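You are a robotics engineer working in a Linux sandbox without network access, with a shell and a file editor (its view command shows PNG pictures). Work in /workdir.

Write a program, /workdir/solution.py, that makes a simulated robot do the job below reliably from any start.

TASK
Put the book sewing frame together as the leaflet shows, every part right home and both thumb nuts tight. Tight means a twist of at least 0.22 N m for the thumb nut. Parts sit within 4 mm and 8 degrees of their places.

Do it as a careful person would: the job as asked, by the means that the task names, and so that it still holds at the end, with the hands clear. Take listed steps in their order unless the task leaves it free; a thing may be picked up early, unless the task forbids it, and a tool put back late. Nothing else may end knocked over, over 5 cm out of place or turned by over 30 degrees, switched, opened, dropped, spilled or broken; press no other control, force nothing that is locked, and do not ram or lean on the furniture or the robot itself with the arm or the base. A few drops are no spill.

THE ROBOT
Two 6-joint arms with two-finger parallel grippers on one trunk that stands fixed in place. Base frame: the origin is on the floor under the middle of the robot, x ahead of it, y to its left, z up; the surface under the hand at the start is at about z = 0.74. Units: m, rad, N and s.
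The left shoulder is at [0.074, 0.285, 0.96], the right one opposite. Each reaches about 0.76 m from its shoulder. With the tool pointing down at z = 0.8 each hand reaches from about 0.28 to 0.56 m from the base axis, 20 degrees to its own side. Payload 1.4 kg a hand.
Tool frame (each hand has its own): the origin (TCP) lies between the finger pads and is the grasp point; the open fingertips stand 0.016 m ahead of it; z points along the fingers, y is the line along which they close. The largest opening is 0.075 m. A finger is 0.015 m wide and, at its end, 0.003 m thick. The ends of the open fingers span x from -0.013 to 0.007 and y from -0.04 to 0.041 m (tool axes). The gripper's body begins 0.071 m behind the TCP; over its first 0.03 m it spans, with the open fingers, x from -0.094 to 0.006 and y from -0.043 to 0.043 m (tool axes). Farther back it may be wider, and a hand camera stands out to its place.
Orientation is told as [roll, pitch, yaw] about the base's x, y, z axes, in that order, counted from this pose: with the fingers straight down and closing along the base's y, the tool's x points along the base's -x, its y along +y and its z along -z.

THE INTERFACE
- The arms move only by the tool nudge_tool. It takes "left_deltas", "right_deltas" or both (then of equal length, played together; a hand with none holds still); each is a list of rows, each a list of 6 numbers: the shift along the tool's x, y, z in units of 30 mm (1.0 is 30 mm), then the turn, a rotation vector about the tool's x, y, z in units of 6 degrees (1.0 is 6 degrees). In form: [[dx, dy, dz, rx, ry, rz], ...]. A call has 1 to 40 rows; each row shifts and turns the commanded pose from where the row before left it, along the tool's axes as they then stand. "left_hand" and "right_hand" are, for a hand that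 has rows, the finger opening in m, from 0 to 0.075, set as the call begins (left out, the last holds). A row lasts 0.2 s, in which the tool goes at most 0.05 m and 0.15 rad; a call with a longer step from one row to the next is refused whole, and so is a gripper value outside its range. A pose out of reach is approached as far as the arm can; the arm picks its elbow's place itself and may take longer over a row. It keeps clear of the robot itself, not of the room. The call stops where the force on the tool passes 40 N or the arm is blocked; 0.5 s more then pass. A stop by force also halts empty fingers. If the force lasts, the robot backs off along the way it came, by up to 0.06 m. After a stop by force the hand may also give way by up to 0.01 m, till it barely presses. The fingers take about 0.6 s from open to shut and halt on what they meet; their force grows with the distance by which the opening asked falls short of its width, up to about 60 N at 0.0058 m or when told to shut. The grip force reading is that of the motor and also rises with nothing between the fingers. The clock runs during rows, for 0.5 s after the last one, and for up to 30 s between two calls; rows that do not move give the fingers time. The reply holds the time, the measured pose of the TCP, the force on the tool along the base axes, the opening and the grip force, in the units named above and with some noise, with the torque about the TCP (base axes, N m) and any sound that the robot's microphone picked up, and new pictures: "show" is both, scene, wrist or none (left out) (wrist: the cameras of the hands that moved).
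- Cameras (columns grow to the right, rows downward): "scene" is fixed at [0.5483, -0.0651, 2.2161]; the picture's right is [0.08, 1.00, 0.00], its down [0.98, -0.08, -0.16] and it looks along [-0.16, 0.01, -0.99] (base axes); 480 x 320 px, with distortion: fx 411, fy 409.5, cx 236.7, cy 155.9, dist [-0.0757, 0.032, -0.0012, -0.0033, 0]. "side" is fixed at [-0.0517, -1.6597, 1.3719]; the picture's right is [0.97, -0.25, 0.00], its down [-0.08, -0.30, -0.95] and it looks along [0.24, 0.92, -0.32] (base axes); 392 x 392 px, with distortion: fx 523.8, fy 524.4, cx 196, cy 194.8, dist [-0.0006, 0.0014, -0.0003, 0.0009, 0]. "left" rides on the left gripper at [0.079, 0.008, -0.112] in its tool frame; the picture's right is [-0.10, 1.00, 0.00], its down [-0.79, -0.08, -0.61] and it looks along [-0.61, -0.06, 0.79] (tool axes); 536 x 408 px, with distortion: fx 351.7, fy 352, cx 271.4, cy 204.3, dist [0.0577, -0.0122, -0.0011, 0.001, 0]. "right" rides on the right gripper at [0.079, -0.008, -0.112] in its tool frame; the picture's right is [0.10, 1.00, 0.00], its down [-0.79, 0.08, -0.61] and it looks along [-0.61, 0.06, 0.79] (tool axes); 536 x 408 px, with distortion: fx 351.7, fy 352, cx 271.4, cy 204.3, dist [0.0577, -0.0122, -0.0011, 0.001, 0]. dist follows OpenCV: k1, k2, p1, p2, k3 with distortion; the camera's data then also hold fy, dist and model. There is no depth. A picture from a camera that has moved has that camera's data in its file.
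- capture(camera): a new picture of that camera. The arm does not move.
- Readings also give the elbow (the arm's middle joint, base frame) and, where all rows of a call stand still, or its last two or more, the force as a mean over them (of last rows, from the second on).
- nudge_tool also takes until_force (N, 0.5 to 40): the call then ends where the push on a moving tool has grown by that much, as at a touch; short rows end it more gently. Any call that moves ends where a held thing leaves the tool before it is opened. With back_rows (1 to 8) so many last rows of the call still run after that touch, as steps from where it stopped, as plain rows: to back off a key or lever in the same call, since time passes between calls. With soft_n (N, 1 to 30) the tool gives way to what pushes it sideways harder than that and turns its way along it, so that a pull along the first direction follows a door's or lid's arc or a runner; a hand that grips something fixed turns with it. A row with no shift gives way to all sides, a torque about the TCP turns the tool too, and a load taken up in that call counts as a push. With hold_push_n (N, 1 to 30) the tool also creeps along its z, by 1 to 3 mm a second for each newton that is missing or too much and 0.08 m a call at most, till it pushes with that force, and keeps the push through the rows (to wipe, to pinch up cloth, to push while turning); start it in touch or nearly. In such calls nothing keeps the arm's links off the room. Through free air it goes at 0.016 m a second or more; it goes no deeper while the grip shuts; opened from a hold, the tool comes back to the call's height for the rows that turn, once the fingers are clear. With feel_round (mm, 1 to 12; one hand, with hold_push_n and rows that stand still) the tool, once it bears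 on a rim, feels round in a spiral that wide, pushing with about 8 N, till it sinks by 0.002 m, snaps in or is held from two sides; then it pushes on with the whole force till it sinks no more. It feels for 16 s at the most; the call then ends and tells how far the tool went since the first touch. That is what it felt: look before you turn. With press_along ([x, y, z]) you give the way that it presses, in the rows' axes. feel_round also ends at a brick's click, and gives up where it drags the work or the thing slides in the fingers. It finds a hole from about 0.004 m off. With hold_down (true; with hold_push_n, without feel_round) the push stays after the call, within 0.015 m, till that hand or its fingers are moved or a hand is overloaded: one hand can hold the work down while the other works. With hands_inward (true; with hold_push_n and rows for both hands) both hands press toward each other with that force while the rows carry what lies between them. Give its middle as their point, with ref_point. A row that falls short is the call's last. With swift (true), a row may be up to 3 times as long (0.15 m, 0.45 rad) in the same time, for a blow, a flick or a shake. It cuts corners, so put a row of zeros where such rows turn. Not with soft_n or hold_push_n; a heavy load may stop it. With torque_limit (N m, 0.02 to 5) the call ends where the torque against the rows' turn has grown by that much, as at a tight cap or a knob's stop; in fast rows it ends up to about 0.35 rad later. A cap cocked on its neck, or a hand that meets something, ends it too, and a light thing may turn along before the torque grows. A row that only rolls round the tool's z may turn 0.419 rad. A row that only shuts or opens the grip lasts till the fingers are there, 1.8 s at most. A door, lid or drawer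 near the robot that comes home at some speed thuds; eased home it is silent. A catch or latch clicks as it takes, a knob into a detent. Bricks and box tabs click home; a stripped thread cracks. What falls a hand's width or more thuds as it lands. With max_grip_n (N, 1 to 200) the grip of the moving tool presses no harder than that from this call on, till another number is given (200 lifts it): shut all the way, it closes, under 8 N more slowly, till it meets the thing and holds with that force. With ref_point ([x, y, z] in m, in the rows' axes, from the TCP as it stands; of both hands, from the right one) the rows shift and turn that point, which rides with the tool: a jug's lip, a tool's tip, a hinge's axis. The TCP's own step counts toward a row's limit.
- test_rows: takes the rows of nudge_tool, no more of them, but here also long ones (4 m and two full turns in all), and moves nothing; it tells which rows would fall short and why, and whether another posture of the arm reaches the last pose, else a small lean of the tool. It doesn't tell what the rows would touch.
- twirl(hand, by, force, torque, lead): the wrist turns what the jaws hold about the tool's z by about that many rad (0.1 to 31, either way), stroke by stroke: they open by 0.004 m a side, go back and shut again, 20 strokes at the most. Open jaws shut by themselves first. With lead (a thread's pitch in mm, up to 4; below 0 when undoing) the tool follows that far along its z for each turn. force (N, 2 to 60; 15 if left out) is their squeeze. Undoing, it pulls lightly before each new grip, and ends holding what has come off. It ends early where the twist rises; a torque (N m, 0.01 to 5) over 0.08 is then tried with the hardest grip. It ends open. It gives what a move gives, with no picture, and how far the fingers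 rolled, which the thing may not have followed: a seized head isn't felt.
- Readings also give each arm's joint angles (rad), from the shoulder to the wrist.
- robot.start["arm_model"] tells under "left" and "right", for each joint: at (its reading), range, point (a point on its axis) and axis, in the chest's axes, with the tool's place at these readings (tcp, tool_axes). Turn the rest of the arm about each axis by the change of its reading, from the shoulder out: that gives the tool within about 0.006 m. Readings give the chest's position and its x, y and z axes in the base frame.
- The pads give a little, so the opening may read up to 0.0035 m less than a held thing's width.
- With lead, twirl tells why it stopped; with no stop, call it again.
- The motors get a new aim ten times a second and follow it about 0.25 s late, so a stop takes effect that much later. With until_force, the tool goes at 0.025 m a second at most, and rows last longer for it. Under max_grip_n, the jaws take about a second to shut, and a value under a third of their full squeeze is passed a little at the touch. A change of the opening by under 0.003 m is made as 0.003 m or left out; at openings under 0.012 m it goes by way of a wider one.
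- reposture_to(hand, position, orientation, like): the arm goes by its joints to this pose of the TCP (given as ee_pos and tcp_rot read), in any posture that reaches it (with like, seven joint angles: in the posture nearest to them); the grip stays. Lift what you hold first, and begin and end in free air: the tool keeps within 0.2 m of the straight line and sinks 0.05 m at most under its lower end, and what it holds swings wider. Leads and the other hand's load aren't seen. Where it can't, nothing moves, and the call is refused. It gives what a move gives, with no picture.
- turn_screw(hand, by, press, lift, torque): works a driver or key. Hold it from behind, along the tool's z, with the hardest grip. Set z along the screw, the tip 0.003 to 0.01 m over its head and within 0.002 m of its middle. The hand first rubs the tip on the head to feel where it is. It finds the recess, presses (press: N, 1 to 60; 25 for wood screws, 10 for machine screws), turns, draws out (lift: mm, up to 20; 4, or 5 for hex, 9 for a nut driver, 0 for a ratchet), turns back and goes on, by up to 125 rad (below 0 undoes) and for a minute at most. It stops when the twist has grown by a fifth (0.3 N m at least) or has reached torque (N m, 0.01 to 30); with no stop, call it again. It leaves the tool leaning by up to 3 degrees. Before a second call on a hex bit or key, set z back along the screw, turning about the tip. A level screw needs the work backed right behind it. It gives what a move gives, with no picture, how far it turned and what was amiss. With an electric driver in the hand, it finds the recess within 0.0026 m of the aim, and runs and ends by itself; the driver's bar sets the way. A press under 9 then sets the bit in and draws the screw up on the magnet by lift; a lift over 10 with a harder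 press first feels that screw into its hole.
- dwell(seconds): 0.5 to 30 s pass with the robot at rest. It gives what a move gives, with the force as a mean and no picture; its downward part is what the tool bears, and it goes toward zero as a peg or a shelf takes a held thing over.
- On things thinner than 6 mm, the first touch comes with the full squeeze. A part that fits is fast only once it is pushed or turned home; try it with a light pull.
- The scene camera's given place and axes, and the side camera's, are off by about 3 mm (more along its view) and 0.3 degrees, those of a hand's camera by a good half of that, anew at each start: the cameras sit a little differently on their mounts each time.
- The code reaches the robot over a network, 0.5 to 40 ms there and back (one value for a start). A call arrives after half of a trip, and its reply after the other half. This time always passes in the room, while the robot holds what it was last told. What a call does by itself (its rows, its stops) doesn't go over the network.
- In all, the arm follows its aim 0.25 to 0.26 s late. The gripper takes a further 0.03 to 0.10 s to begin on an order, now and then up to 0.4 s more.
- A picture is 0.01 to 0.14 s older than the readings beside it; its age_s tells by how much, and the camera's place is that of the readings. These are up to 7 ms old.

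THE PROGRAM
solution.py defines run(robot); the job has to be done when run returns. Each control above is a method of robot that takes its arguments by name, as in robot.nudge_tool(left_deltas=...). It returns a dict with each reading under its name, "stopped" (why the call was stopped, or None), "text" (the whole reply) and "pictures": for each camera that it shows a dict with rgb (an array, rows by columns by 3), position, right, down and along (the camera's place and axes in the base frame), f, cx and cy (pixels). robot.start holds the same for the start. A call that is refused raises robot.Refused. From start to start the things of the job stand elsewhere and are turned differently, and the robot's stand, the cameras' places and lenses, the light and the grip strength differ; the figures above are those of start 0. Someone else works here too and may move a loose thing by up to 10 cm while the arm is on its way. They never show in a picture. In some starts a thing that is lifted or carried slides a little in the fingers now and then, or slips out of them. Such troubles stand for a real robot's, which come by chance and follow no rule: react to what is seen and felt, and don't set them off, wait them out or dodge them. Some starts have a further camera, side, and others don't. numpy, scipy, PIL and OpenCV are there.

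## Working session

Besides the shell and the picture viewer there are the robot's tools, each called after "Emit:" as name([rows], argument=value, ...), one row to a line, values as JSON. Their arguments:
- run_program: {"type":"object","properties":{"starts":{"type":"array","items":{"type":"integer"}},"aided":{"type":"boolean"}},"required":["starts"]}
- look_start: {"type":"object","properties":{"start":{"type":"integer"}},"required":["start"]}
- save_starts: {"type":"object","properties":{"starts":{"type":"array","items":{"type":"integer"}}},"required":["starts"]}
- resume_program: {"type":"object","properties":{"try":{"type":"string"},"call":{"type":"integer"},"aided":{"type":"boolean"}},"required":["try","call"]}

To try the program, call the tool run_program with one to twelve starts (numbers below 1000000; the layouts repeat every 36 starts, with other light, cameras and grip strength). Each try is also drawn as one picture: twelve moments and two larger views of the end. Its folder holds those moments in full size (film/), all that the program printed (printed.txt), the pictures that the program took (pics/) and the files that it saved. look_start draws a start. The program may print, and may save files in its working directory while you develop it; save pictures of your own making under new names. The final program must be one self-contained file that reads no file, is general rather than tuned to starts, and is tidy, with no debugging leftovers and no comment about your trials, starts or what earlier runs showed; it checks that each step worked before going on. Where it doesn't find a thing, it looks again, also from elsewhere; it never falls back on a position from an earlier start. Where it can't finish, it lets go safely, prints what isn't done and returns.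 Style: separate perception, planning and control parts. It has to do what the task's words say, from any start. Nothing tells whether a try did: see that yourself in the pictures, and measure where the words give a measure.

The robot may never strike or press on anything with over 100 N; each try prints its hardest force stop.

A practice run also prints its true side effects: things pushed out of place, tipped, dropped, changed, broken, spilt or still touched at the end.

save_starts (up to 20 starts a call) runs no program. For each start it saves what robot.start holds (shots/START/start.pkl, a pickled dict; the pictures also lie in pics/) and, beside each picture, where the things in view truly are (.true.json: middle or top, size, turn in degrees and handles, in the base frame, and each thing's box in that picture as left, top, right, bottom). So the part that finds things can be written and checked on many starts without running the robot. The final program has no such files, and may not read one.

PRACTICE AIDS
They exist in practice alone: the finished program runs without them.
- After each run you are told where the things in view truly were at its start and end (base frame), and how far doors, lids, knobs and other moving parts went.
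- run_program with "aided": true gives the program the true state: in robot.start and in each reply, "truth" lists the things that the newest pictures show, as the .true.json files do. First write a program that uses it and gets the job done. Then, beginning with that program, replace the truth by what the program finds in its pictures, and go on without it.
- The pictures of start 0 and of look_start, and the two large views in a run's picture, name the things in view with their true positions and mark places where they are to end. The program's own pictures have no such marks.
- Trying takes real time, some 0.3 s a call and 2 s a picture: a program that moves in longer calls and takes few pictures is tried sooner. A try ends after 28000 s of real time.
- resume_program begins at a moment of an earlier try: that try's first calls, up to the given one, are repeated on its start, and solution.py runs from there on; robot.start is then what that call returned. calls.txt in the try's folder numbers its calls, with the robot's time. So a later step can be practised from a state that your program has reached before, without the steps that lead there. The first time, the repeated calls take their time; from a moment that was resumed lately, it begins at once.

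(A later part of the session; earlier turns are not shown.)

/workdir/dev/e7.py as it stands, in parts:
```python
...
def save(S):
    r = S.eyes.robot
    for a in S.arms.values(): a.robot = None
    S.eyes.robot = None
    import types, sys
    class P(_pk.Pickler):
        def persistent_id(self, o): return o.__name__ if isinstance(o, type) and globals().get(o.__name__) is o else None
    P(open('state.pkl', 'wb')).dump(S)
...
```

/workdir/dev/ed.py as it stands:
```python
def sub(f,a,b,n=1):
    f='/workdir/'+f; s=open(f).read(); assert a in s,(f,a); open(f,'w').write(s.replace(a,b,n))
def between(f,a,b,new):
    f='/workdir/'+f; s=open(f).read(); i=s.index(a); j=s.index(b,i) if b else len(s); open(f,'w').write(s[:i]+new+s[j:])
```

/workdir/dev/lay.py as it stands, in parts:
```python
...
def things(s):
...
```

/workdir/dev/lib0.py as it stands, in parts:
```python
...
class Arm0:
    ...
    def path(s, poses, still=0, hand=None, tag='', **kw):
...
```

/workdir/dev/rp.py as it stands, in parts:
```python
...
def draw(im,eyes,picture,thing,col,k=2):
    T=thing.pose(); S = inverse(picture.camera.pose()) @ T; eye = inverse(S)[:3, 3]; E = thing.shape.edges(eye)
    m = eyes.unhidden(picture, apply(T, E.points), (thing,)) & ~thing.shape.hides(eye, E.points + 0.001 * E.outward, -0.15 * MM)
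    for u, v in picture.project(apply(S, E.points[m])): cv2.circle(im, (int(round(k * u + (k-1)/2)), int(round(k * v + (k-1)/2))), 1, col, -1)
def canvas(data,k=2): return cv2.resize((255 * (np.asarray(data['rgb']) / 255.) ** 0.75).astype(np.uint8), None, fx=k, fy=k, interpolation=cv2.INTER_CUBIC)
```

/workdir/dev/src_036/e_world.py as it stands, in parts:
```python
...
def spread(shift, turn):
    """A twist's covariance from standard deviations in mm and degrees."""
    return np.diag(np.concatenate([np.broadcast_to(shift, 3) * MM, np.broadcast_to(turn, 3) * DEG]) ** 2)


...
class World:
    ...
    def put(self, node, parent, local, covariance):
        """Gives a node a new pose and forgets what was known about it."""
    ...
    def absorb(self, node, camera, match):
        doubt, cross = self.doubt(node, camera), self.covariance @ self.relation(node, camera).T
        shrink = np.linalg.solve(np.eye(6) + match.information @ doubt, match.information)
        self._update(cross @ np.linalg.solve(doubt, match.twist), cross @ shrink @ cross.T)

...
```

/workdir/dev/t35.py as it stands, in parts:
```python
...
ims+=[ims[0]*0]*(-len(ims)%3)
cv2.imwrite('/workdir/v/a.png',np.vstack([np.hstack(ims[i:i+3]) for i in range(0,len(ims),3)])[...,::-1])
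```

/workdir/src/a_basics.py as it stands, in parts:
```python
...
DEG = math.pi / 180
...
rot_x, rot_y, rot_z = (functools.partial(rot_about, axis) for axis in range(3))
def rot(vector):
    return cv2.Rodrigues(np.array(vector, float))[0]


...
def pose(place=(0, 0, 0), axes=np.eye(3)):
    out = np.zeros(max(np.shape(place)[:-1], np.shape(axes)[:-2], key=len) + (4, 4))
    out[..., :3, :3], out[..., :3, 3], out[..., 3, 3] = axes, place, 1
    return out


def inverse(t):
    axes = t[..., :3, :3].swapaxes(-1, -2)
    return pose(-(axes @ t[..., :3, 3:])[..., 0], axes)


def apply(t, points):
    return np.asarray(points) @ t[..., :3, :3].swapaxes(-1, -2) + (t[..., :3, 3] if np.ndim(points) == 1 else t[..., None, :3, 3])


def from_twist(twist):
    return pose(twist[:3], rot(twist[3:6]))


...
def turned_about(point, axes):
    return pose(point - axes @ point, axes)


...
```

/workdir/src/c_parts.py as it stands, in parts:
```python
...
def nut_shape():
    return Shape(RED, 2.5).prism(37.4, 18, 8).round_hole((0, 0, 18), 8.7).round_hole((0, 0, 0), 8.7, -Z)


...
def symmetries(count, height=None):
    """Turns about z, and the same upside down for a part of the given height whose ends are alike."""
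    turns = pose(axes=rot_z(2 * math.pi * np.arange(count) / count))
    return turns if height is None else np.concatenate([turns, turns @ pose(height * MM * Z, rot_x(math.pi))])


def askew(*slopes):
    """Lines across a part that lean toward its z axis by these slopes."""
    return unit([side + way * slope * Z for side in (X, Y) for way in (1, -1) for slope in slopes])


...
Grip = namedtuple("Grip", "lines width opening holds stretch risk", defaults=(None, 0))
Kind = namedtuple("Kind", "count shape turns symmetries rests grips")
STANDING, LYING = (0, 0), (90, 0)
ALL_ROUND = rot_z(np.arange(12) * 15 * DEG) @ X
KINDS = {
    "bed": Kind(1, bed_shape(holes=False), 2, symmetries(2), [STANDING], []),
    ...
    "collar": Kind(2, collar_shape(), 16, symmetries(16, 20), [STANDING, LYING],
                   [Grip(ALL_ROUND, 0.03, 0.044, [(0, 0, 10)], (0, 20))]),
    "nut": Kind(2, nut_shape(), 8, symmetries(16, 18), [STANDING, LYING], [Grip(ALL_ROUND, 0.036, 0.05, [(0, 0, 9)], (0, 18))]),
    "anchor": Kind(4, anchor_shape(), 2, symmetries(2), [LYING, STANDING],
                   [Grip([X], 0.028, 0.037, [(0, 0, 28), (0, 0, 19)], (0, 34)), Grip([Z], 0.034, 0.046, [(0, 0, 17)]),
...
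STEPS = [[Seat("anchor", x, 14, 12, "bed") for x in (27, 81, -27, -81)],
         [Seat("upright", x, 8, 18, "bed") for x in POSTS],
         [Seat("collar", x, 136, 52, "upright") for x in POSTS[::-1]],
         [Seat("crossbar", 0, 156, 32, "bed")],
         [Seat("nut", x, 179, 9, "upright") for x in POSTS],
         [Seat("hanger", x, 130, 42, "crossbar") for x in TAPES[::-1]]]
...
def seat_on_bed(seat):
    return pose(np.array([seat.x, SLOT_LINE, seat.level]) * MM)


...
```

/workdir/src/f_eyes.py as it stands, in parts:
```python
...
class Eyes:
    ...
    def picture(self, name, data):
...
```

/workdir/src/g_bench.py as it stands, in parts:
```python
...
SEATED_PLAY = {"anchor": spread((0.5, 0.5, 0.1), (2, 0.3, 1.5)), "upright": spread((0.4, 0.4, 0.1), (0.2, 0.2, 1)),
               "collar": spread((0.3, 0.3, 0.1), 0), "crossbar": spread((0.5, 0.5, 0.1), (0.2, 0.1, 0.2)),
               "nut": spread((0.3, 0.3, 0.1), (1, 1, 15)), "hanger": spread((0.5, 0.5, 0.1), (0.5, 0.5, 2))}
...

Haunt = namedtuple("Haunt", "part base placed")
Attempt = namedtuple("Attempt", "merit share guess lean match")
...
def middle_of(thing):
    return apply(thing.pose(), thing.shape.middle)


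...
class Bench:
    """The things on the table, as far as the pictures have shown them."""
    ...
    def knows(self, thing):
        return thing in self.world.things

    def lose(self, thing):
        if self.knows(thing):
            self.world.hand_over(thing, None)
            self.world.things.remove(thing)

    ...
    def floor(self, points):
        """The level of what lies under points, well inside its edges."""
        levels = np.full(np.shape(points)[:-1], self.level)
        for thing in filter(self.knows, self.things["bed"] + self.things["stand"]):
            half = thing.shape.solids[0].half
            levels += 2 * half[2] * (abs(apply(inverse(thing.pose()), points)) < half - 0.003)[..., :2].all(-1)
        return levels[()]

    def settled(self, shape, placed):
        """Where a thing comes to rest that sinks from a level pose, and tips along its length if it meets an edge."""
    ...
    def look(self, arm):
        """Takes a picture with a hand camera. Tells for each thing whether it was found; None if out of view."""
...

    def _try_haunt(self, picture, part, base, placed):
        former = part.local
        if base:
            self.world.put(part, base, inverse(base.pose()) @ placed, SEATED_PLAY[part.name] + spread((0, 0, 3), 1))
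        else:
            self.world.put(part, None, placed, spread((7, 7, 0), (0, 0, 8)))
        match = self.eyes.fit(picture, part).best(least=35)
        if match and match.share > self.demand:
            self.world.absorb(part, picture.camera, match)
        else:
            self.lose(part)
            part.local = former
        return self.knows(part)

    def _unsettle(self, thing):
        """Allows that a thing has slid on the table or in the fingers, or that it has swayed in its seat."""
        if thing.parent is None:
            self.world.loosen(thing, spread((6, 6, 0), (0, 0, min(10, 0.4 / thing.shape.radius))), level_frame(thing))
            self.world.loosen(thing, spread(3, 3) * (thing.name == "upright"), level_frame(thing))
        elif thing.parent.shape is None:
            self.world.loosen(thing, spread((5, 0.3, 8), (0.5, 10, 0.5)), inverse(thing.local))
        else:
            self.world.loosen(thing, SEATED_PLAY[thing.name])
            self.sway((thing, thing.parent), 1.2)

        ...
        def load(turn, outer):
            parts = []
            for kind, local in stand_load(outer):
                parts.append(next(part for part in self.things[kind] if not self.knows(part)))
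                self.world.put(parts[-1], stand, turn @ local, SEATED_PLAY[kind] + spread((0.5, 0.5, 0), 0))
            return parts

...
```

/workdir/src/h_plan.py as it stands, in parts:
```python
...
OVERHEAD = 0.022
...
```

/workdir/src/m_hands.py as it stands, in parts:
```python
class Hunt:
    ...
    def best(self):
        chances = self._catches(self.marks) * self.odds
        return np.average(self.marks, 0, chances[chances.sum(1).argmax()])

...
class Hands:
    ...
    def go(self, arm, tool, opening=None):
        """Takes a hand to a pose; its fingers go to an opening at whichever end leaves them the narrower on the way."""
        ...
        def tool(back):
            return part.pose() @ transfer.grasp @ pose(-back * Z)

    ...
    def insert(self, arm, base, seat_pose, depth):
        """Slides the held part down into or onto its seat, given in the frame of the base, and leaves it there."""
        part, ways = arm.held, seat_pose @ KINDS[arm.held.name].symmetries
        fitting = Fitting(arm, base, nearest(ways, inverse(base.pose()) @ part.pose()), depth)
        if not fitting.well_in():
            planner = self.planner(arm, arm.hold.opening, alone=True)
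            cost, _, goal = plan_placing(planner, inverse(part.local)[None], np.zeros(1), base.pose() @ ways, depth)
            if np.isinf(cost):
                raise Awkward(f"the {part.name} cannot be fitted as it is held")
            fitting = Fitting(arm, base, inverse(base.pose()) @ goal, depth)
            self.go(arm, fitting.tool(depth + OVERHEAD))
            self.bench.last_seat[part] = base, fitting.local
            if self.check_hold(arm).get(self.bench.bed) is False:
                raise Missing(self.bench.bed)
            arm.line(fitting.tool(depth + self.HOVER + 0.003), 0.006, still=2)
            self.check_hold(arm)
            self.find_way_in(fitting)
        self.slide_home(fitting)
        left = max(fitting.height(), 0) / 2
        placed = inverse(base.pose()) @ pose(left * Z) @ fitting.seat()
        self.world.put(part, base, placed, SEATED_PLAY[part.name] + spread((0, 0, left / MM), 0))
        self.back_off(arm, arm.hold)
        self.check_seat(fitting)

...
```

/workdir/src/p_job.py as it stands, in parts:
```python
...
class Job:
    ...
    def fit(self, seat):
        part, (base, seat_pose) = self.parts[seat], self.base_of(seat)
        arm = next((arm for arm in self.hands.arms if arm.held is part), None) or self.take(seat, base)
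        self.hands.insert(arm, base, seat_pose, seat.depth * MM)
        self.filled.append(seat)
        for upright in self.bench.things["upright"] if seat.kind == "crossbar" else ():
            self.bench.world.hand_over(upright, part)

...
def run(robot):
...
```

```bash
cd /workdir; sed -n 420,470p runs/039_start21/log.txt | cut -c1-220; cat dev/t34.py
```

```text
  !! DROP upright[388 -82 878]
    shut 0.0 44.2
  !! SETBACK c324 p85 dropped ['fit', 'insert', 'go']
    shut 0.0 44.5
    p86r bed True 0.86/113 [-1.   0.2  2. ] [0.1 0.3 0. ] err [2.9 0.6 0. ] tilt 0/0 yaw -98/-98.0
    p86r stand True 0.95/251 [-0.1  1.2 -0.5] [-0.   0.1  0.1] 
    p86r anchor True 0.82/20 [0.  0.3 0. ] [ 0.4 -0.1 -0. ] err [ 3.  -0.3  0. ] tilt 0/0 yaw -98/-98.0
    p86r anchor True 0.80/42 [-0.1  0.1  0.1] [ 0. -0. -0.] err [ 2.9  0.4 -0. ] tilt 5/5 yaw -98/-98.0
    p86r anchor True 0.87/42 [0.  0.1 0.1] [-0.1  0.   0. ] err [ 2.6 -0.1 -0.1] tilt 0/0 yaw -98/-98.0
    p86r anchor True 0.80/42 [-0.  -0.2  0. ] [ 0.3  0.1 -0.9] err [ 3.4  0.3 -0. ] tilt 0/0 yaw 81/-98.0
    p86r collar True 0.94/44 [-0.   0.1 -0. ] [-0.  0.  0.] err [ 3.3 -0.7  0.1] tilt 0/0 yaw -93/-93.0
    p86r upright False 0.04>0.26/121 [ -7.1 -13.3   6.1] [-12.5   6.2   3.2] 
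  > view c331 p86 [389 -81 856]
    p87r bed True 0.90/138 [-1.4  1.4  1.9] [ 0.   0.3 -0.1] err [2.9 0.7 0. ] tilt 0/0 yaw -98/-98.0
    p87r stand True 0.97/269 [ 0.   0.4 -0.5] [-0.1  0.1  0.1] 
    p87r anchor True 0.91/25 [-0.1 -0.3  0.3] [ 0.1 -0.1 -0.1] err [ 2.9 -0.2  0. ] tilt 0/0 yaw -98/-98.0
    p87r anchor True 0.91/57 [-0.1 -0.   0.3] [-0.  0.  0.] err [ 2.8  0.5 -0. ] tilt 5/5 yaw -98/-98.0
    p87r anchor True 0.96/56 [0.  0.  0.2] [-0.1  0.   0. ] err [ 2.5 -0.  -0.1] tilt 0/0 yaw -98/-98.0
    p87r anchor True 0.92/56 [-0.1  0.1  0. ] [0.4 0.  0.1] err [ 3.2  0.3 -0. ] tilt 1/0 yaw 81/-98.0
    p87r nut True 0.87/18 [0.5 0.1 0.2] [-0.   0.   0.2] err [ 3.1 -0.2  0. ] tilt 0/0 yaw -22/69.0
    p87r upright False 0.06>0.21/150 [ 0.1 -0.2 -3.3] [0.8 0.5 0. ] 
  > view c335 p87 [389 -81 776]
    p88r bed True 0.75>0.75/182 [-1.7 -0.5  2. ] [-0.   0.5  0.1] err [2.8 0.7 0. ] tilt 0/0 yaw -98/-98.0
    p88r stand True 0.99/107 [-0.2  0.5 -0.9] [-0.1  0.1  0. ] 
    p88r anchor True 0.76/26 [-0.   0.2 -0.1] [ 0. -0. -0.] err [ 2.8  0.5 -0. ] tilt 5/5 yaw -98/-98.0
    p88r anchor True 0.95/42 [ 0.   0.1 -0.1] [-0.1  0.   0. ] err [ 2.5 -0.  -0.1] tilt 0/0 yaw -98/-98.0
    p88r anchor True 0.83/42 [ 0.  -0.3  0. ] [-0.7 -0.   0.1] err [ 3.3  0.3 -0. ] tilt 0/0 yaw 81/-98.0
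    p88r upright False 0.09>0.17/133 [ 4.7 -3.6 -4.6] [-2.7 -4.1 -7. ] 
  > view c338 p88 [389 -81 776]
    p89r bed True 0.83/190 [-1.4  0.2  0.4] [-0.1  0.1  0.1] err [2.8 0.7 0. ] tilt 0/0 yaw -98/-98.0
    p89r stand True 0.97/189 [-0.1  0.3 -0.6] [-0.1  0.1  0.1] 
    p89r anchor True 0.76/14 [-0.3 -0.4  0.5] [ 0. -0. -0.] err [ 2.9 -0.2  0. ] tilt 0/0 yaw -98/-98.0
    p89r anchor True 0.76/42 [-0.1 -0.1  0.2] [-0. -0. -0.] err [ 2.8  0.6 -0. ] tilt 5/5 yaw -98/-98.0
    p89r anchor True 0.79/58 [0.  0.1 0.1] [-0.1  0.   0. ] err [ 2.5  0.  -0.1] tilt 0/0 yaw -98/-98.0
    p89r anchor True 0.78/58 [-0.1  0.1  0. ] [ 0.4  0.1 -0. ] err [ 3.2  0.4 -0. ] tilt 0/0 yaw 81/-98.0
    p89r nut True 0.98/78 [ 0.3 -0.1  0.2] [-0.   0.1  0.4] err [ 3.2 -0.3  0. ] tilt 0/0 yaw -22/69.0
    p89r upright False 0.25>0.39/88 [18.9 34.9 -1.5] [14.5 -9.  -3.9] 
  overlook [(53, -68), (78, -68), (24, 10), (24, 68), (78, -68), (67, -68), (88, 79), (61, -68), (99, 44), (24, 55)]
  > view c343 p90 [240 105 750]
    p91l bed True 0.93/138 [1.3 1.1 0.8] [ 0.2 -0.3  0.1] err [2.8 0.7 0. ] tilt 0/0 yaw -98/-98.0
    p91l upright True 0.73>0.73/67 [-0.  -0.2 -0.1] [ 0.2 -0.4  0. ] err [2.9 0.3 0. ] tilt 0/0 yaw -98/-98.0
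    p91l hanger True 0.36>0.95/94 [ 0.1  0.4 -2.8] [0.  5.3 1.8] err [ 3.1  0.1 -0. ] tilt 79/79 yaw -20/-20.0
    p91l anchor True 0.76/60 [ 0.2 -0.1  0.1] [-0.1 -0.   0. ] err [ 2.5  0.  -0.1] tilt 0/0 yaw -98/-98.0
    p91l anchor True 0.82/58 [-0.1  0.2  0.1] [ 0.2  0.1 -0.1] err [ 3.2  0.4 -0. ] tilt 0/0 yaw 81/-98.0
  > view c347 p91 [ 529 -684  750]
    p92r upright False 0.26>0.26/120 [ 1.3 -2.3  2.2] [-1.4 -0.8  0. ] 
  > view c351 p92 [ 614 -680  750]
  > view c354 p93 [240 554 750]
    p94l crossbar True 1.00/186 [-1.2  3.9 -4.8] [ 0.8 -0.3 -0.3] err [2.2 1.5 0. ] tilt 0/0 yaw 67/67.0
    p94l stand True 0.99/36 [-0.5  0.7 -2. ] [-0.1  0.4  0.1] 
    p94l nut True 0.87/78 [ 0.5 -0.1  0.1] [-0.   0.  -0.5] err [2.9 0.6 0. ] tilt 0/0 yaw -29/150.0
# replay the cases of t33
exec(open('/workdir/dev/rp.py').read())
kind=sys.argv[1]; C=pickle.load(open(f'/workdir/dev/cases_{kind}.pkl','rb'))
sk=Bench._sketches; used=[]
def s2(self,p,k): r=sk(self,p,k); used.append(r); return r
Bench._sketches=s2
ab=World.absorb; sh={}
def a2(self,n,c,m): sh[n]=m.share; ab(self,n,c,m)
World.absorb=a2
for c in C:
    out=[]
    for f,t in c:
        bench,arm,data,truth=load(f); used.clear(); bench.demand=float(os.environ.get('DEM',0.67))
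        if not hasattr(bench,'last_seat'): bench.last_seat={}
        lost=[x for x in bench.things[kind] if not bench.knows(x)]; t0=time.process_time(); bench.look(arm)
        got=[x for x in lost if bench.knows(x)]
        s=f"{f[-7:-4]}:"+(f"{'S' if used else 'B'}{norm(middle_of(got[0])-t['centre'])*1e3:.0f}mm/{sh[got[0]]:.2f}" if got else '-')
        if used and not got: s+='('+','.join(f"{norm((p-t['centre'])[:2])*1e3:.0f}" for _,p in used[0])+')'
        out.append(s)
    print(f[-20:-9],np.array(t['centre'])*1e3,t.get('tilt'),*out,f'{time.process_time()-t0:.0f}s',flush=True)
```

```bash
cd /workdir; cat > /tmp/p1.py <<'EOF'
import sys; sys.path.insert(0,'/workdir/dev')
from ed import *
between('src/g_bench.py','    def _try_haunt','    def _unsettle','''    def _try_haunt(self, picture, part, base, placed):
        """Tells whether a part stands at a haunt; in a seat, it may have stuck on its way down."""
        former = part.local
        for rise in (0, 0.006, 0.012) if base else (0,):
            if base:
                local = inverse(base.pose()) @ pose(rise * Z) @ placed
                self.world.put(part, base, local, SEATED_PLAY[part.name] + spread((0, 0, 3), 1 + 200 * rise))
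            else:
                self.world.put(part, None, placed, spread((7, 7, 0), (0, 0, 8)))
            match = self.eyes.fit(picture, part).best(least=35)
            if match and match.share > self.demand:
                self.world.absorb(part, picture.camera, match)
                return True
        self.lose(part)
        part.local = former
        return False

''')
EOF
python /tmp/p1.py; cat > /tmp/t.py <<'EOF'
exec(open('/workdir/dev/rp.py').read())
for n in range(85,92):
    try: bench,arm,data,truth=load(f'/workdir/runs/039_start21/l{n:03d}.pkl')
    except Exception as e: print(n,'none'); continue
    lost=[x for x in bench.things['upright'] if not bench.knows(x)]
    bench.look(arm)
    print(n,[(bench.knows(x),middle_of(x)*1e3,x.parent and x.parent.name, x.pose()[:3,2]*57) for x in lost],[(t['centre'],t.get('tilt')) for t in truth if 'upright' in t['name']])
EOF
python /tmp/t.py
```

```text
85 [] [([0.422, 0.18, 0.838], 0), ([0.497, -0.323, 0.868], 1)]
86 [(False, array([389.1, -80.7, 877.7]), None, array([ 0.3, -0. , 57. ]))] [([0.422, 0.18, 0.838], 0), ([0.407, -0.084, 0.848], 14)]
87 [(False, array([389.1, -80.7, 877.7]), None, array([ 0.3, -0. , 57. ]))] [([0.422, 0.18, 0.838], 0), ([0.407, -0.084, 0.848], 14)]
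88 [(False, array([389.1, -80.7, 877.7]), None, array([ 0.3, -0. , 57. ]))] [([0.422, 0.18, 0.838], 0), ([0.407, -0.084, 0.848], 14)]
89 [(False, array([389.1, -80.7, 877.7]), None, array([ 0.3, -0. , 57. ]))] [([0.422, 0.18, 0.838], 0), ([0.407, -0.084, 0.848], 14)]
90 none
91 [(False, array([389.1, -80.7, 877.7]), None, array([ 0.3, -0. , 57. ]))] [([0.422, 0.18, 0.838], 0), ([0.407, -0.084, 0.848], 14)]
```

```bash
cd /workdir; cat > /tmp/p1.py <<'EOF'
import sys; sys.path.insert(0,'/workdir/dev')
from ed import *
between('src/g_bench.py','    def _try_haunt','    def _unsettle','''    def _try_haunt(self, picture, part, base, placed):
        """Tells whether a part stands at a haunt; in a seat, it may have stuck on its way down."""
        def suppose(offset):
            if base:
                play = SEATED_PLAY[part.name] + spread((0, 0, 3), 1 + 400 * offset[2, 3])
                self.world.put(part, base, inverse(base.pose()) @ placed @ offset, play)
            else:
                self.world.put(part, None, placed, spread((7, 7, 0), (0, 0, 8)))
            return self.eyes.fit(picture, part).best(least=35)

        former = part.local
        for offset in [np.eye(4), *COCKED][:None if base and part.name == "upright" else 1]:
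            if (match := suppose(offset)) and match.share > self.demand:
                self.world.absorb(part, picture.camera, match)
                return True
        self.lose(part)
        part.local = former
        return False

''')
sub('src/g_bench.py','''Haunt = namedtuple''','''# How an upright may stand that has fallen into its hole.
COCKED = [pose(0.008 * Z, rot(0.2 * rot_z(k * math.pi / 4) @ X)) for k in range(8)] + [pose(0.008 * Z)]

Haunt = namedtuple''')
EOF
python /tmp/p1.py; python /tmp/t.py
```

```text
85 [] [([0.422, 0.18, 0.838], 0), ([0.497, -0.323, 0.868], 1)]
86 [(False, array([389.1, -80.7, 877.7]), None, array([ 0.3, -0. , 57. ]))] [([0.422, 0.18, 0.838], 0), ([0.407, -0.084, 0.848], 14)]
87 [(False, array([389.1, -80.7, 877.7]), None, array([ 0.3, -0. , 57. ]))] [([0.422, 0.18, 0.838], 0), ([0.407, -0.084, 0.848], 14)]
88 [(False, array([389.1, -80.7, 877.7]), None, array([ 0.3, -0. , 57. ]))] [([0.422, 0.18, 0.838], 0), ([0.407, -0.084, 0.848], 14)]
89 [(False, array([389.1, -80.7, 877.7]), None, array([ 0.3, -0. , 57. ]))] [([0.422, 0.18, 0.838], 0), ([0.407, -0.084, 0.848], 14)]
90 none
91 [(False, array([389.1, -80.7, 877.7]), None, array([ 0.3, -0. , 57. ]))] [([0.422, 0.18, 0.838], 0), ([0.407, -0.084, 0.848], 14)]
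```

```bash
cd /workdir; timeout 550 python dev/t32.py nut 14
```

```text
OK  t93 15 at [ 373.4 -209.9  758.7] up [0. 1. 0.] fit 1.5 0s
OK  t97 15 at [256.5 118.4 774.5] up [0.5 0.9 0. ] fit 0.6 0s
OK  t92 15 at [ 348.1 -238.6  758.7] up [0. 1. 0.] fit 0.5 0s
BAD 100 13 at [448.2 261.5 758.7] up [0. 1. 0.] fit inf NOPICK 0s
OK  t72 15 at [ 394.2 -263.7  782.6] up [0.2 1.  0. ] fit 0.6 0s
OK  t72 15 at [ 453.9 -225.8  784.7] up [0. 1. 0.] fit inf move 2.5 w0.036 up[-0.2  0.6  0.8] fit 0.3 3s
BAD t92 13 at [419.3 195.2 777.9] up [-0.4  0.9  0. ] fit inf NOPICK 0s
OK  t97 13 at [ 444.  -237.5  758.7] up [0. 1. 0.] fit 1.0 0s
OK  t89 13 at [ 401.4 -191.3  758.7] up [0. 1. 0.] fit 0.5 0s
OK  t83 15 at [ 377.  -162.7  749. ] up [0. 0. 1.] fit 0.3 0s
BAD 102 13 at [520.8 167.1 784.7] up [0. 1. 0.] fit inf NOPICK 0s
OK  t97 15 at [226.5 228.1 749. ] up [0. 0. 1.] fit 0.4 0s
OK  102 15 at [ 253.1 -166.1  758.7] up [0. 1. 0.] fit 0.3 0s
BAD 103 15 at [ 408.2 -129.9  784.7] up [0. 1. 0.] fit inf NOPICK 0s
```

```bash
cd /workdir; cat > /tmp/t.py <<'EOF'
exec(open('/workdir/dev/rp.py').read())
ims=[]
for n in (87,88):
    bench,arm,data,truth=load(f'/workdir/runs/039_start21/l{n:03d}.pkl')
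    pics=[]; th=Bench._try_haunt
    def t2(self,picture,part,base,placed):
        pics.append(picture); print(n, base and base.name, placed[:3,3]*1e3)
        if base:
            best=None
            for offset in [np.eye(4),*COCKED]:
                play = SEATED_PLAY[part.name] + spread((0, 0, 3), 1 + 400 * offset[2, 3])
                self.world.put(part, base, inverse(base.pose()) @ placed @ offset, play)
                m=self.eyes.fit(picture, part).best(least=35); print('  ',middle_of(part)*1e3, m and (round(m.share,2),m.count))
                if m and (not best or m.share>best[0]): best=(m.share,part.local@from_twist(m.twist))
            part.local=best[1]; im=canvas(data,1); draw(im,self.eyes,picture,part,(255,0,0),1); ims.append(im)
            self.lose(part)
        return False
    Bench._try_haunt=t2
    bench.look(arm); Bench._try_haunt=th
from PIL import Image
Image.fromarray(np.hstack(ims)).save('/workdir/v/a.png')
EOF
python /tmp/t.py
```

```text
87 stand [ 502.1 -322.3  750. ]
   [ 502.1 -322.3  840. ] (np.float64(0.06), 125)
   [ 484.2 -321.3  846.2] (np.float64(0.06), 130)
   [ 488.7 -334.2  846.2] (np.float64(0.15), 140)
   [ 501.  -340.2  846.2] (np.float64(0.08), 150)
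   [ 513.9 -335.7  846.2] (np.float64(0.09), 123)
   [ 519.9 -323.4  846.2] (np.float64(0.11), 102)
   [ 515.4 -310.5  846.2] (np.float64(0.11), 93)
   [ 503.1 -304.5  846.2] (np.float64(0.1), 86)
   [ 490.2 -309.   846.2] (np.float64(0.07), 111)
   [ 502.1 -322.3  848. ] (np.float64(0.07), 125)
87 None [389.1 -80.7 766. ]
88 stand [ 502.1 -322.3  750. ]
   [ 502.1 -322.3  840. ] None
   [ 484.2 -321.3  846.2] None
   [ 488.7 -334.2  846.2] None
   [ 501.  -340.2  846.2] None
   [ 513.9 -335.7  846.2] None
   [ 519.9 -323.4  846.2] None
   [ 515.4 -310.5  846.2] None
   [ 503.1 -304.5  846.2] None
   [ 490.2 -309.   846.2] None
   [ 502.1 -322.3  848. ] NoneTraceback (most recent call last):
  File "/tmp/t.py", line 19, in <module>
    bench.look(arm); Bench._try_haunt=th
    ~~~~~~~~~~^^^^^
  File "<string>", line 1130, in look
  File "/tmp/t.py", line 15, in t2
    part.local=best[1]; im=canvas(data,1); draw(im,self.eyes,picture,part,(255,0,0),1); ims.append(im)
               ~~~~^^^
TypeError: 'NoneType' object is not subscriptable
```

```bash
cd /workdir; grep -n "last_seat" src/*.py dev/*.py | grep -v fallback | cut -c1-170
```

```text
src/g_bench.py:121:        self.last_seat = {}
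src/g_bench.py:133:        haunts = [Haunt(part, base, base.pose() @ local) for part, (base, local) in self.last_seat.items()]
src/g_bench.py:332:                self.last_seat[part] = stand, part.local
src/m_hands.py:144:        self.bench.last_seat.pop(part, None)
src/m_hands.py:168:            self.bench.last_seat[part] = base, fitting.local
dev/dbg.py:151:    job.bench.__dict__.setdefault('last_seat', {}); job.searched = {}
dev/rp.py:13:    bench,arm=u.load(); bench.__dict__.setdefault('last_seat',{}); bench.demand=Bench.CLEAR_MATCH; return bench,arm,data,truth
dev/rp.py:15:    u=_U(open(f,'rb')); u.rob=Rob(); job=u.load()[0]; job.bench.__dict__.setdefault('last_seat',{}); job.searched={}; return job
dev/t34.py:14:        if not hasattr(bench,'last_seat'): bench.last_seat={}
dev/t35.py:6:    if not hasattr(bench,'last_seat'): bench.last_seat={}
```

```bash
cd /workdir; cat > /tmp/p1.py <<'EOF'
import sys; sys.path.insert(0,'/workdir/dev')
from ed import *
sub('src/g_bench.py','self.last_seat = {}','self.recent_seats = {}')
sub('src/g_bench.py','''        haunts = [Haunt(part, base, base.pose() @ local) for part, (base, local) in self.last_seat.items()]''',
'''        haunts = [Haunt(part, base, base.pose() @ local) for part, seats in self.recent_seats.items()
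                  for base, local in seats.items()]''')
sub('src/g_bench.py','self.last_seat[part] = stand, part.local','self.recent_seats[part] = {stand: part.local}')
sub('src/m_hands.py','self.bench.last_seat.pop(part, None)','self.bench.recent_seats.pop(part, None)')
sub('src/m_hands.py','''            self.go(arm, fitting.tool(depth + OVERHEAD))
            self.bench.last_seat[part] = base, fitting.local
''','''            self.bench.recent_seats.setdefault(part, {})[base] = fitting.local
            self.go(arm, fitting.tool(depth + OVERHEAD))
            self.bench.recent_seats[part] = {base: fitting.local}
''')
EOF
python /tmp/p1.py; sed -i 's/last_seat/recent_seats/g' dev/dbg.py dev/rp.py dev/t34.py dev/t35.py
cat > /tmp/t.py <<'EOF'
exec(open('/workdir/dev/rp.py').read())
for n in range(86,90):
    bench,arm,data,truth=load(f'/workdir/runs/039_start21/l{n:03d}.pkl')
    lost=[x for x in bench.things['upright'] if not bench.knows(x)]
    bench.recent_seats[lost[0]]={bench.bed:seat_on_bed(STEPS[1][1])}
    t=time.process_time(); bench.look(arm)
    print(n,[(bench.knows(x),middle_of(x)*1e3,x.parent and x.parent.name, x.pose()[:3,2]*57) for x in lost],[(t['centre'],t.get('tilt')) for t in truth if 'upright' in t['name']],time.process_time()-t)
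EOF
python /tmp/t.py
```

```text
86 [(False, array([389.1, -80.7, 877.7]), None, array([ 0.3, -0. , 57. ]))] [([0.422, 0.18, 0.838], 0), ([0.407, -0.084, 0.848], 14)] 32.365917853
87 [(False, array([389.1, -80.7, 877.7]), None, array([ 0.3, -0. , 57. ]))] [([0.422, 0.18, 0.838], 0), ([0.407, -0.084, 0.848], 14)] 29.433661273
88 [(False, array([389.1, -80.7, 877.7]), None, array([ 0.3, -0. , 57. ]))] [([0.422, 0.18, 0.838], 0), ([0.407, -0.084, 0.848], 14)] 24.344607352000004
89 [(True, array([411.8, -85.3, 847. ]), 'bed', array([14.1, -1.9, 55.2]))] [([0.422, 0.18, 0.838], 0), ([0.407, -0.084, 0.848], 14)] 1.85144703200001
```

```bash
cd /workdir; cat > /tmp/t.py <<'EOF'
exec(open('/workdir/dev/rp.py').read())
import cProfile,pstats
bench,arm,data,truth=load(f'/workdir/runs/039_start21/l087.pkl')
lost=[x for x in bench.things['upright'] if not bench.knows(x)]
bench.recent_seats[lost[0]]={bench.bed:seat_on_bed(STEPS[1][1])}
cProfile.run('bench.look(arm)','/tmp/prof'); pstats.Stats('/tmp/prof').sort_stats('cumtime').print_stats(16)
EOF
python /tmp/t.py | cut -c1-130 | tail -22; uptime; cat src/d_vision.py
```

```text
   Ordered by: cumulative time
   List reduced from 383 to 16 due to restriction <16>

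   ncalls  tottime  percall  cumtime  percall filename:lineno(function)
        1    0.000    0.000   31.402   31.402 {built-in method builtins.exec}
        1    0.001    0.001   31.402   31.402 <string>:1(<module>)
        1    0.000    0.000   31.402   31.402 <string>:1122(look)
        1    0.000    0.000   28.354   28.354 <string>:1361(_discover)
        4    0.001    0.000   27.906    6.977 <string>:1376(_identify)
        4    0.062    0.016   20.820    5.205 <string>:1342(_guesses)
     3122    0.672    0.000   19.319    0.006 <string>:1102(settled)
       47    0.011    0.000    8.208    0.175 <string>:575(best)
   288991    7.179    0.000    7.179    0.000 {method 'reduce' of 'numpy.ufunc' objects}
      196    0.200    0.001    6.731    0.034 <string>:645(_refine)
     6286    1.359    0.000    6.480    0.001 <string>:1094(floor)
      703    0.079    0.000    5.262    0.007 <string>:915(visible_edges)
       26    0.001    0.000    5.262    0.202 <string>:1393(attempt)
      754    1.190    0.002    4.250    0.006 <string>:886(unhidden)


 06:48:42 up 18:04,  0 users,  load average: 0.86, 0.49, 0.41
# ======================================================================================================
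# Perception
# ======================================================================================================

Match = namedtuple("Match", "twist information share count score")


def sample(image, pixels):
    flat = np.ascontiguousarray(pixels.reshape(-1, pixels.shape[-2], 2), np.float32)
    values = cv2.remap(image, flat, None, cv2.INTER_LINEAR, borderMode=cv2.BORDER_REPLICATE)
    return values.reshape(pixels.shape[:-1] + image.shape[2:])


class Picture:
    """One picture with its lens. Points are given in the camera's axes."""

    def __init__(self, camera, data):
        self.camera = camera
        self.rgb = np.asarray(data["rgb"], np.float32)
        self.size = np.array(self.rgb.shape[1::-1])
        self.focal = np.array([data["f"], data.get("fy", data["f"])], float)
        self.centre = np.array([data["cx"], data["cy"]], float)
        self.distortion = np.array(data.get("dist", np.zeros(5)), float)
        self.covered = np.zeros(self.rgb.shape[:2], np.uint8)
        self.placed = False
        self._logs = {}

    def logs(self, blur):
        if blur not in self._logs:
            self._logs[blur] = np.log(cv2.GaussianBlur(self.rgb, (0, 0), blur) + 6)
        return self._logs[blur]

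    def project(self, points):
        depth = np.maximum(points[..., 2], 1e-3)
        x, y = points[..., 0] / depth, points[..., 1] / depth
        k1, k2, p1, p2, k3 = self.distortion
        r = np.minimum(x * x + y * y, 1.6)
        gain = 1 + r * (k1 + r * (k2 + r * k3)) + 2 * np.clip(p1 * y + p2 * x, -0.05, 0.05)
        return np.stack([x * gain + p2 * r, y * gain + p1 * r], -1) * self.focal + self.centre

    def rays(self, pixels):
        lens = np.array([[self.focal[0], 0, self.centre[0]], [0, self.focal[1], self.centre[1]], [0, 0, 1]])
        flat = cv2.undistortPoints(np.array(pixels, float).reshape(-1, 1, 2), lens, self.distortion)[:, 0]
        return np.column_stack([flat, np.ones(len(flat))])

    def shows(self, points, border=3):
        """Which points fall inside the picture and are not behind the camera's own hand."""
        pixels = self.project(points)
        inside = (points[..., 2] > 0.03) & ((pixels > border) & (pixels < self.size - 1 - border)).all(-1)
        column, row = np.round(pixels[inside]).astype(int).T
        inside[inside] = self.covered[row, column] == 0
        return inside


class EdgeFit:
    """Finds the pose near a guess at which a shape's edges lie on those of a picture."""

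    EDGE_NOISE = 0.3
    INDEPENDENT_SAMPLES = 60
    SHARED_ERROR = 0.7

    def __init__(self, picture, visible_edges, guess, covariance):
        self.picture, self.visible_edges, self.guess = picture, visible_edges, guess
        self.covariance = covariance + np.diag([1e-10] * 3 + [1e-8] * 3)
        self.prior = np.linalg.inv(self.covariance)

    def promise(self):
        """A quick measure of how well the guess may turn out."""
        edges = self.visible_edges(self.guess)
        return self._starts(edges)[0][0] * len(edges.points) ** 0.5 if len(edges.points) else 0

    def best(self, least=14):
        edges = self.visible_edges(self.guess)
        if len(edges.points) < least:
            return None
        matches = [self._refine(twist, reach, least) for _, twist, reach in self._starts(edges)]
        return max(filter(None, matches), key=lambda match: match.score, default=None)

    def _drawn(self, edges, twist):
        """The pixels of the edges, their outward normals, and the pixels' change with the twist."""
        placed = self.guess @ from_twist(twist)
        step, points = 1e-5, edges.points
        moves = [edges.tangents, edges.outward, X, Y, Z] + [np.cross(axis, points) for axis in (X, Y, Z)]
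        pixels = self.picture.project(apply(placed, np.array([points] + [points + step * m for m in moves])))
        change = (pixels[1:] - pixels[0]) / step
        normals = unit(change[0][:, ::-1] * [1, -1])
        normals *= np.where((normals * change[1]).sum(1) < 0, -1, 1)[:, None]
        return pixels[0], normals, change[2:].transpose(1, 2, 0)

    def _contrast(self, kinds, pixels, normals, blur):
        """From -1 to 1, how much the picture looks like each edge at these pixels."""
        logs, reach = self.picture.logs(blur), normals * (0.7 + blur)
        fall = sample(logs, pixels - reach) - sample(logs, pixels + reach)
        plain = 0.7 * np.tanh((norm(fall) - 0.08 * (kinds == FAINT)) / 0.4)
        return np.where(kinds >= ANY, plain, np.tanh((fall * CONTRASTS[kinds]).sum(-1) / 0.25))

    def _starts(self, edges):
        """A few distinct twists that look promising, drawn from the prior, each with a score and a search range."""
        pixels, normals, change = self._drawn(edges, np.zeros(6))
        root = np.linalg.cholesky(self.covariance)
        spread = math.sqrt(((change @ root) ** 2).sum((1, 2)).mean())
        if spread < 1.2:
            return [(self._contrast(edges.kinds, pixels[None], normals, 1).mean(), np.zeros(6), 3)]
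        some = slice(None, None, len(pixels) // 160 + 1)
        pixels, normals, change, kinds = pixels[some], normals[some], change[some], edges.kinds[some]
        blur = 1 if spread < 5 else 2 if spread < 14 else 4
        draws = np.random.default_rng(0).normal(size=(int(min(4000, 150 * spread)), 6)) * 1.3
        draws[0] = 0
        twists = draws @ root.T
        moved = pixels + np.tensordot(twists, change, (1, 2))
        scores = self._contrast(kinds, moved, normals, blur).mean(1) - 0.002 * (draws ** 2).sum(1)
        starts, floor = [], scores.max() - 0.4 * abs(scores.max())
        while len(starts) < 5 and scores.max() >= floor:
            k = scores.argmax()
            starts.append((scores[k], twists[k], 2 + 2 * blur))
            scores[norm(moved - moved[k]).mean(1) < 1 + 1.5 * blur] = -np.inf
        return starts

    def _offsets(self, kinds, pixels, normals, reach):
        """How far outward the picture's edge lies from each sample, and how sure that is."""
        steps = np.arange(-reach - 1.5, reach + 1.51, 0.5)
        line = pixels + steps[:, None, None] * normals
        along = normals[:, ::-1] * [1, -1]
        profile = sum(sample(self.picture.rgb, line + k * along) for k in (-1, 0, 1)) / 3
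        profile -= 0.7 * profile.mean(-1, keepdims=True) * (kinds == WOOD)[:, None]
        slope = norm(gaussian_filter1d(profile, 1.4, axis=0, order=1, mode="nearest")) * 2
        peak = (slope >= np.roll(slope, 1, 0)) & (slope > np.roll(slope, -1, 0)) & (abs(steps) <= reach)[:, None]
        sure = np.clip(self._contrast(kinds, line, normals, 0.7) * 2 - 0.2, 0, 1) * np.clip(slope / 3 - 0.5, 0, 1)
        appeal = peak * sure * np.sqrt(slope) * np.exp(-(steps[:, None] / reach) ** 2)
        k, n = appeal[1:-1].argmax(0) + 1, np.arange(len(pixels))
        before, at, after = slope[k - 1, n], slope[k, n], slope[k + 1, n]
        fine = np.clip(0.25 * (before - after) / np.minimum(before - 2 * at + after, -1e-6), -0.5, 0.5)
        return steps[k] + fine, (sure * peak)[k, n]

    @staticmethod
    def _stretches(kinds, normals):
        """For each fairly straight stretch of edge, which samples belong to it. They share a part of their error."""
        sectors = np.floor(np.arctan2(*normals.T) / (math.pi / 4) + 0.5) % 8
        numbers = np.cumsum(np.diff(8 * kinds + sectors, prepend=-1) != 0)
        return numbers == np.unique(numbers)[:, None]

    def _refine(self, twist, reach, least):
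        for turn, reach in enumerate([reach, reach, max(3, reach // 2), 3, 2.5, 2.5]):
            if turn % 2 == 0:
                edges = self.visible_edges(self.guess @ from_twist(twist))
                if len(edges.points) < least:
                    return None
            pixels, normals, change = self._drawn(edges, twist)
            rows = (change * normals[:, :, None]).sum(1)
            offsets, sure = self._offsets(edges.kinds, pixels, normals, reach)
            trust = min(1.0, self.INDEPENDENT_SAMPLES / max(sure.sum(), 1)) / self.EDGE_NOISE ** 2
            blur = VAGUENESS[edges.kinds] * norm(rows[:, :3])
            vague, biases = np.hypot(1, blur), self._stretches(edges.kinds, normals) * self.SHARED_ERROR * blur
            for scale in (reach / 2, reach / 3, reach / 4):
                weights = trust * sure / (vague + (offsets / scale) ** 2 / vague) ** 2
                weighted = weights * (rows.T - (rows.T * weights) @ biases.T / (1 + biases ** 2 @ weights) @ biases)
                information = weighted @ rows
                step = np.linalg.solve(information + self.prior, weighted @ offsets - self.prior @ twist)
                twist, offsets = twist + step, offsets - rows @ step
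        due = np.where(edges.kinds == FAINT, 0.3, 1)
        hits = sure * np.exp(-(offsets / (0.85 * vague)) ** 4)
        score = hits.sum() - 0.3 * due.sum() - 0.3 * twist @ self.prior @ twist
        return Match(twist, information, hits @ due / due.sum(), len(sure), score)
```

```bash
cd /workdir; cat > /tmp/p1.py <<'EOF'
import sys; sys.path.insert(0,'/workdir/dev')
from ed import *
between('src/g_bench.py','    def settled','    def overlook','''    def settled(self, shape, placed):
        """Where a thing comes to rest that sinks from a level pose, and tips along its length if it meets an edge."""
        def rise(points):
            return (self.floor(points) - points[..., 2]).max(-1)

        points, length = apply(placed, shape.surface), placed[:3, np.ptp(shape.surface, axis=0).argmax()]
        turn = np.eye(4)
        if np.ptp(self.floor(points)):
            tips = np.linspace(-1, 1, 61)
            turns = turned_about(points.mean(0), rot(np.outer(tips * abs(tips), np.cross(length, Z))))
            turn = turns[rise(apply(turns, points[::len(points) // 100 | 1])).argmin()]
        return pose(rise(apply(turn, points)) * Z) @ turn @ placed

''')
EOF
python /tmp/p1.py; grep -n -A4 "^def rot(\|^def turned_about" src/a_basics.py
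```

```text
64:def rot(vector):
65-    return cv2.Rodrigues(np.array(vector, float))[0]
66-
67-
68-def rot_vector(matrix):
--
109:def turned_about(point, axes):
110-    return pose(point - axes @ point, axes)
111-
112-
113-# ------------------------------------------------------------------------------------------------------
```

```bash
cd /workdir; cat > /tmp/p1.py <<'EOF'
import sys; sys.path.insert(0,'/workdir/dev')
from ed import *
sub('src/g_bench.py','''            tips = np.linspace(-1, 1, 61)
            turns = turned_about(points.mean(0), rot(np.outer(tips * abs(tips), np.cross(length, Z))))
''','''            tips = Rotation.from_rotvec([tip * abs(tip) * np.cross(length, Z) for tip in np.linspace(-1, 1, 61)])
            turns = turned_about(points.mean(0), tips.as_matrix())
''')
sub('src/g_bench.py','''[tip * abs(tip) * np.cross(length, Z) for tip in np.linspace(-1, 1, 61)])''','''np.outer(np.linspace(-1, 1, 61) * abs(np.linspace(-1, 1, 61)), np.cross(length, Z)))''')
sub('src/g_bench.py','''            tips = Rotation.from_rotvec(np.outer(np.linspace(-1, 1, 61) * abs(np.linspace(-1, 1, 61)), np.cross(length, Z)))
            turns = turned_about(points.mean(0), tips.as_matrix())
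''','''            tips = np.linspace(-1, 1, 61)[:, None]
            turns = turned_about(points.mean(0), Rotation.from_rotvec(tips * abs(tips) * np.cross(length, Z)).as_matrix())
''')
EOF
python /tmp/p1.py; python /tmp/t.py | cut -c1-130 | tail -19 | head -9; timeout 500 python dev/t34.py upright | cut -c1-200
```

```text
   ncalls  tottime  percall  cumtime  percall filename:lineno(function)
        1    0.000    0.000   14.146   14.146 {built-in method builtins.exec}
        1    0.001    0.001   14.145   14.145 <string>:1(<module>)
        1    0.000    0.000   14.145   14.145 <string>:1126(look)
        1    0.000    0.000   11.413   11.413 <string>:1365(_discover)
        4    0.001    0.000   10.999    2.750 <string>:1380(_identify)
       47    0.011    0.000    7.492    0.159 <string>:575(best)
      196    0.181    0.001    6.156    0.031 <string>:645(_refine)
      704    0.067    0.000    4.871    0.007 <string>:915(visible_edges)
/038_start1 [377. 454. 766.] 104 146:-(6,18,121) 148:-(10,64,66) 149:-(7,68,71) 165:S6mm/0.86 167:-(66,161,20) 8s
038_start10 [ 389. -218.  756.] 88 108:B3mm/0.76 110:B3mm/0.86 111:S5mm/0.79 115:-(8,75,62) 133:S4mm/0.78 5s
038_start12 [391. 167. 856.] 0 088:-(78,173,164) 089:B2mm/0.68 1s
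038_start12 [239. 267. 759.] 100 093:S4mm/0.81 117:-(36,25,87) 137:-(7,88,44) 156:S3mm/0.78 160:-(89,80,42) 11s
038_start13 [397. 240. 856.] 0 066:-(138,75,77) 067:-(38,35,50) 17s
038_start13 [416. 140. 780.] 90 074:-(29,36,24) 094:-(59,12,87) 118:S1mm/0.72 141:S1mm/0.71 169:-(17,3,51) 11s
038_start18 [436. 142. 830.] 0 092:B3mm/0.73 093:B3mm/0.75 1s
038_start18 [352. 208. 754.] 90 098:B2mm/0.77 099:S2mm/0.75 100:S2mm/0.73 106:S3mm/0.80 124:S2mm/0.76 4s
/038_start3 [504. 418. 754.] 90 077:-(82,6,90) 12s
/038_start3 [ 481. -230.  782.] 90 111:-(13,59,50) 128:-(10,36,18) 133:-(34,57,20) 152:S3mm/0.67 159:S2mm/0.76 5s
038_start30 [415. 290. 830.] 1 054:B2mm/0.83 1s
/038_start5 [530. 372. 840.] 0 064:-(241,240,209) 065:-(286,325,91) 075:-(78) 092:-(80,80,48) 093:-(73,259,59) 10s
/038_start5 [542. 366. 840.] 0 100:-(234,142,233) 9s
/038_start5 [280. 300. 841.] 8 103:-(68,18,89) 11s
```

```bash
cd /workdir; cat > /tmp/p1.py <<'EOF'
import sys; sys.path.insert(0,'/workdir/dev')
from ed import *
sub('src/c_parts.py','''                   [Grip(ALL_ROUND, 0.03, 0.044, [(0, 0, 10)], (0, 20))]),
    "nut": Kind(2, nut_shape(), 8, symmetries(16, 18), [STANDING, LYING], [Grip(ALL_ROUND, 0.036, 0.05, [(0, 0, 9)], (0, 18))]),
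''','''                   [Grip(ALL_ROUND, 0.03, 0.044, [(0, 0, 10)], (0, 20)), Grip([Z], 0.02, 0.034, OFF_CENTRE + 10 * Z, risk=1),
                    Grip(askew(1.5), 0.02, 0.046, OFF_CENTRE + 10 * Z, risk=2.5)]),
    "nut": Kind(2, nut_shape(), 8, symmetries(16, 18), [STANDING, LYING],
                [Grip(ALL_ROUND, 0.036, 0.05, [(0, 0, 9)], (0, 18)), Grip([Z], 0.018, 0.032, OFF_CENTRE + 9 * Z, risk=1),
                 Grip(askew(1.5), 0.018, 0.048, OFF_CENTRE + 9 * Z, risk=2.5)]),
''')
sub('src/c_parts.py','''KINDS = {''','''OFF_CENTRE = rot_z(np.arange(6) * 60 * DEG) @ (7 * X)
KINDS = {''')
EOF
python /tmp/p1.py; timeout 280 python dev/t32.py nut 30 | grep -v "fit [0-9.]* [0-9]*s$" ; timeout 280 python dev/t32.py nut 30 | grep "move"
```

```text
OK  100 13 at [448.2 261.5 758.7] up [0. 1. 0.] fit inf move 3.7 w0.018 up[ 0.   0.6 -0.8] fit 0.2 6s
OK  t72 15 at [ 453.9 -225.8  784.7] up [0. 1. 0.] fit inf move 2.5 w0.036 up[-0.2  0.6  0.8] fit 0.3 6s
OK  t92 13 at [419.3 195.2 777.9] up [-0.4  0.9  0. ] fit inf move 4.1 w0.018 up[-0.   0.6  0.8] fit 0.2 8s
OK  102 13 at [520.8 167.1 784.7] up [0. 1. 0.] fit inf move 4.5 w0.018 up[ 0.2  0.6 -0.8] fit 0.2 6s
OK  103 15 at [ 408.2 -129.9  784.7] up [0. 1. 0.] fit inf move 5.7 w0.018 up[-0.6 -0.   0.8] fit 0.2 6s
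OK  103 15 at [ 358.6 -186.2  782.3] up [0.1 1.  0. ] fit inf move 3.7 w0.018 up[ 0.4  0.4 -0.8] fit 0.2 8s
OK  t86 15 at [ 424.9 -241.5  758.7] up [0. 1. 0.] fit inf move 4.2 w0.018 up[-0.2  0.6  0.8] fit 0.3 10s
OK  t92 13 at [497.9 225.  757.3] up [0.4 0.9 0. ] fit inf move 4.9 w0.018 up[-0.2  0.6  0.8] fit 0.2 5s
OK  t97 13 at [ 427.9 -135.5  775. ] up [0. 0. 1.] fit inf move 4.0 w0.036 up[0. 0. 1.] fit 0.7 2s
```

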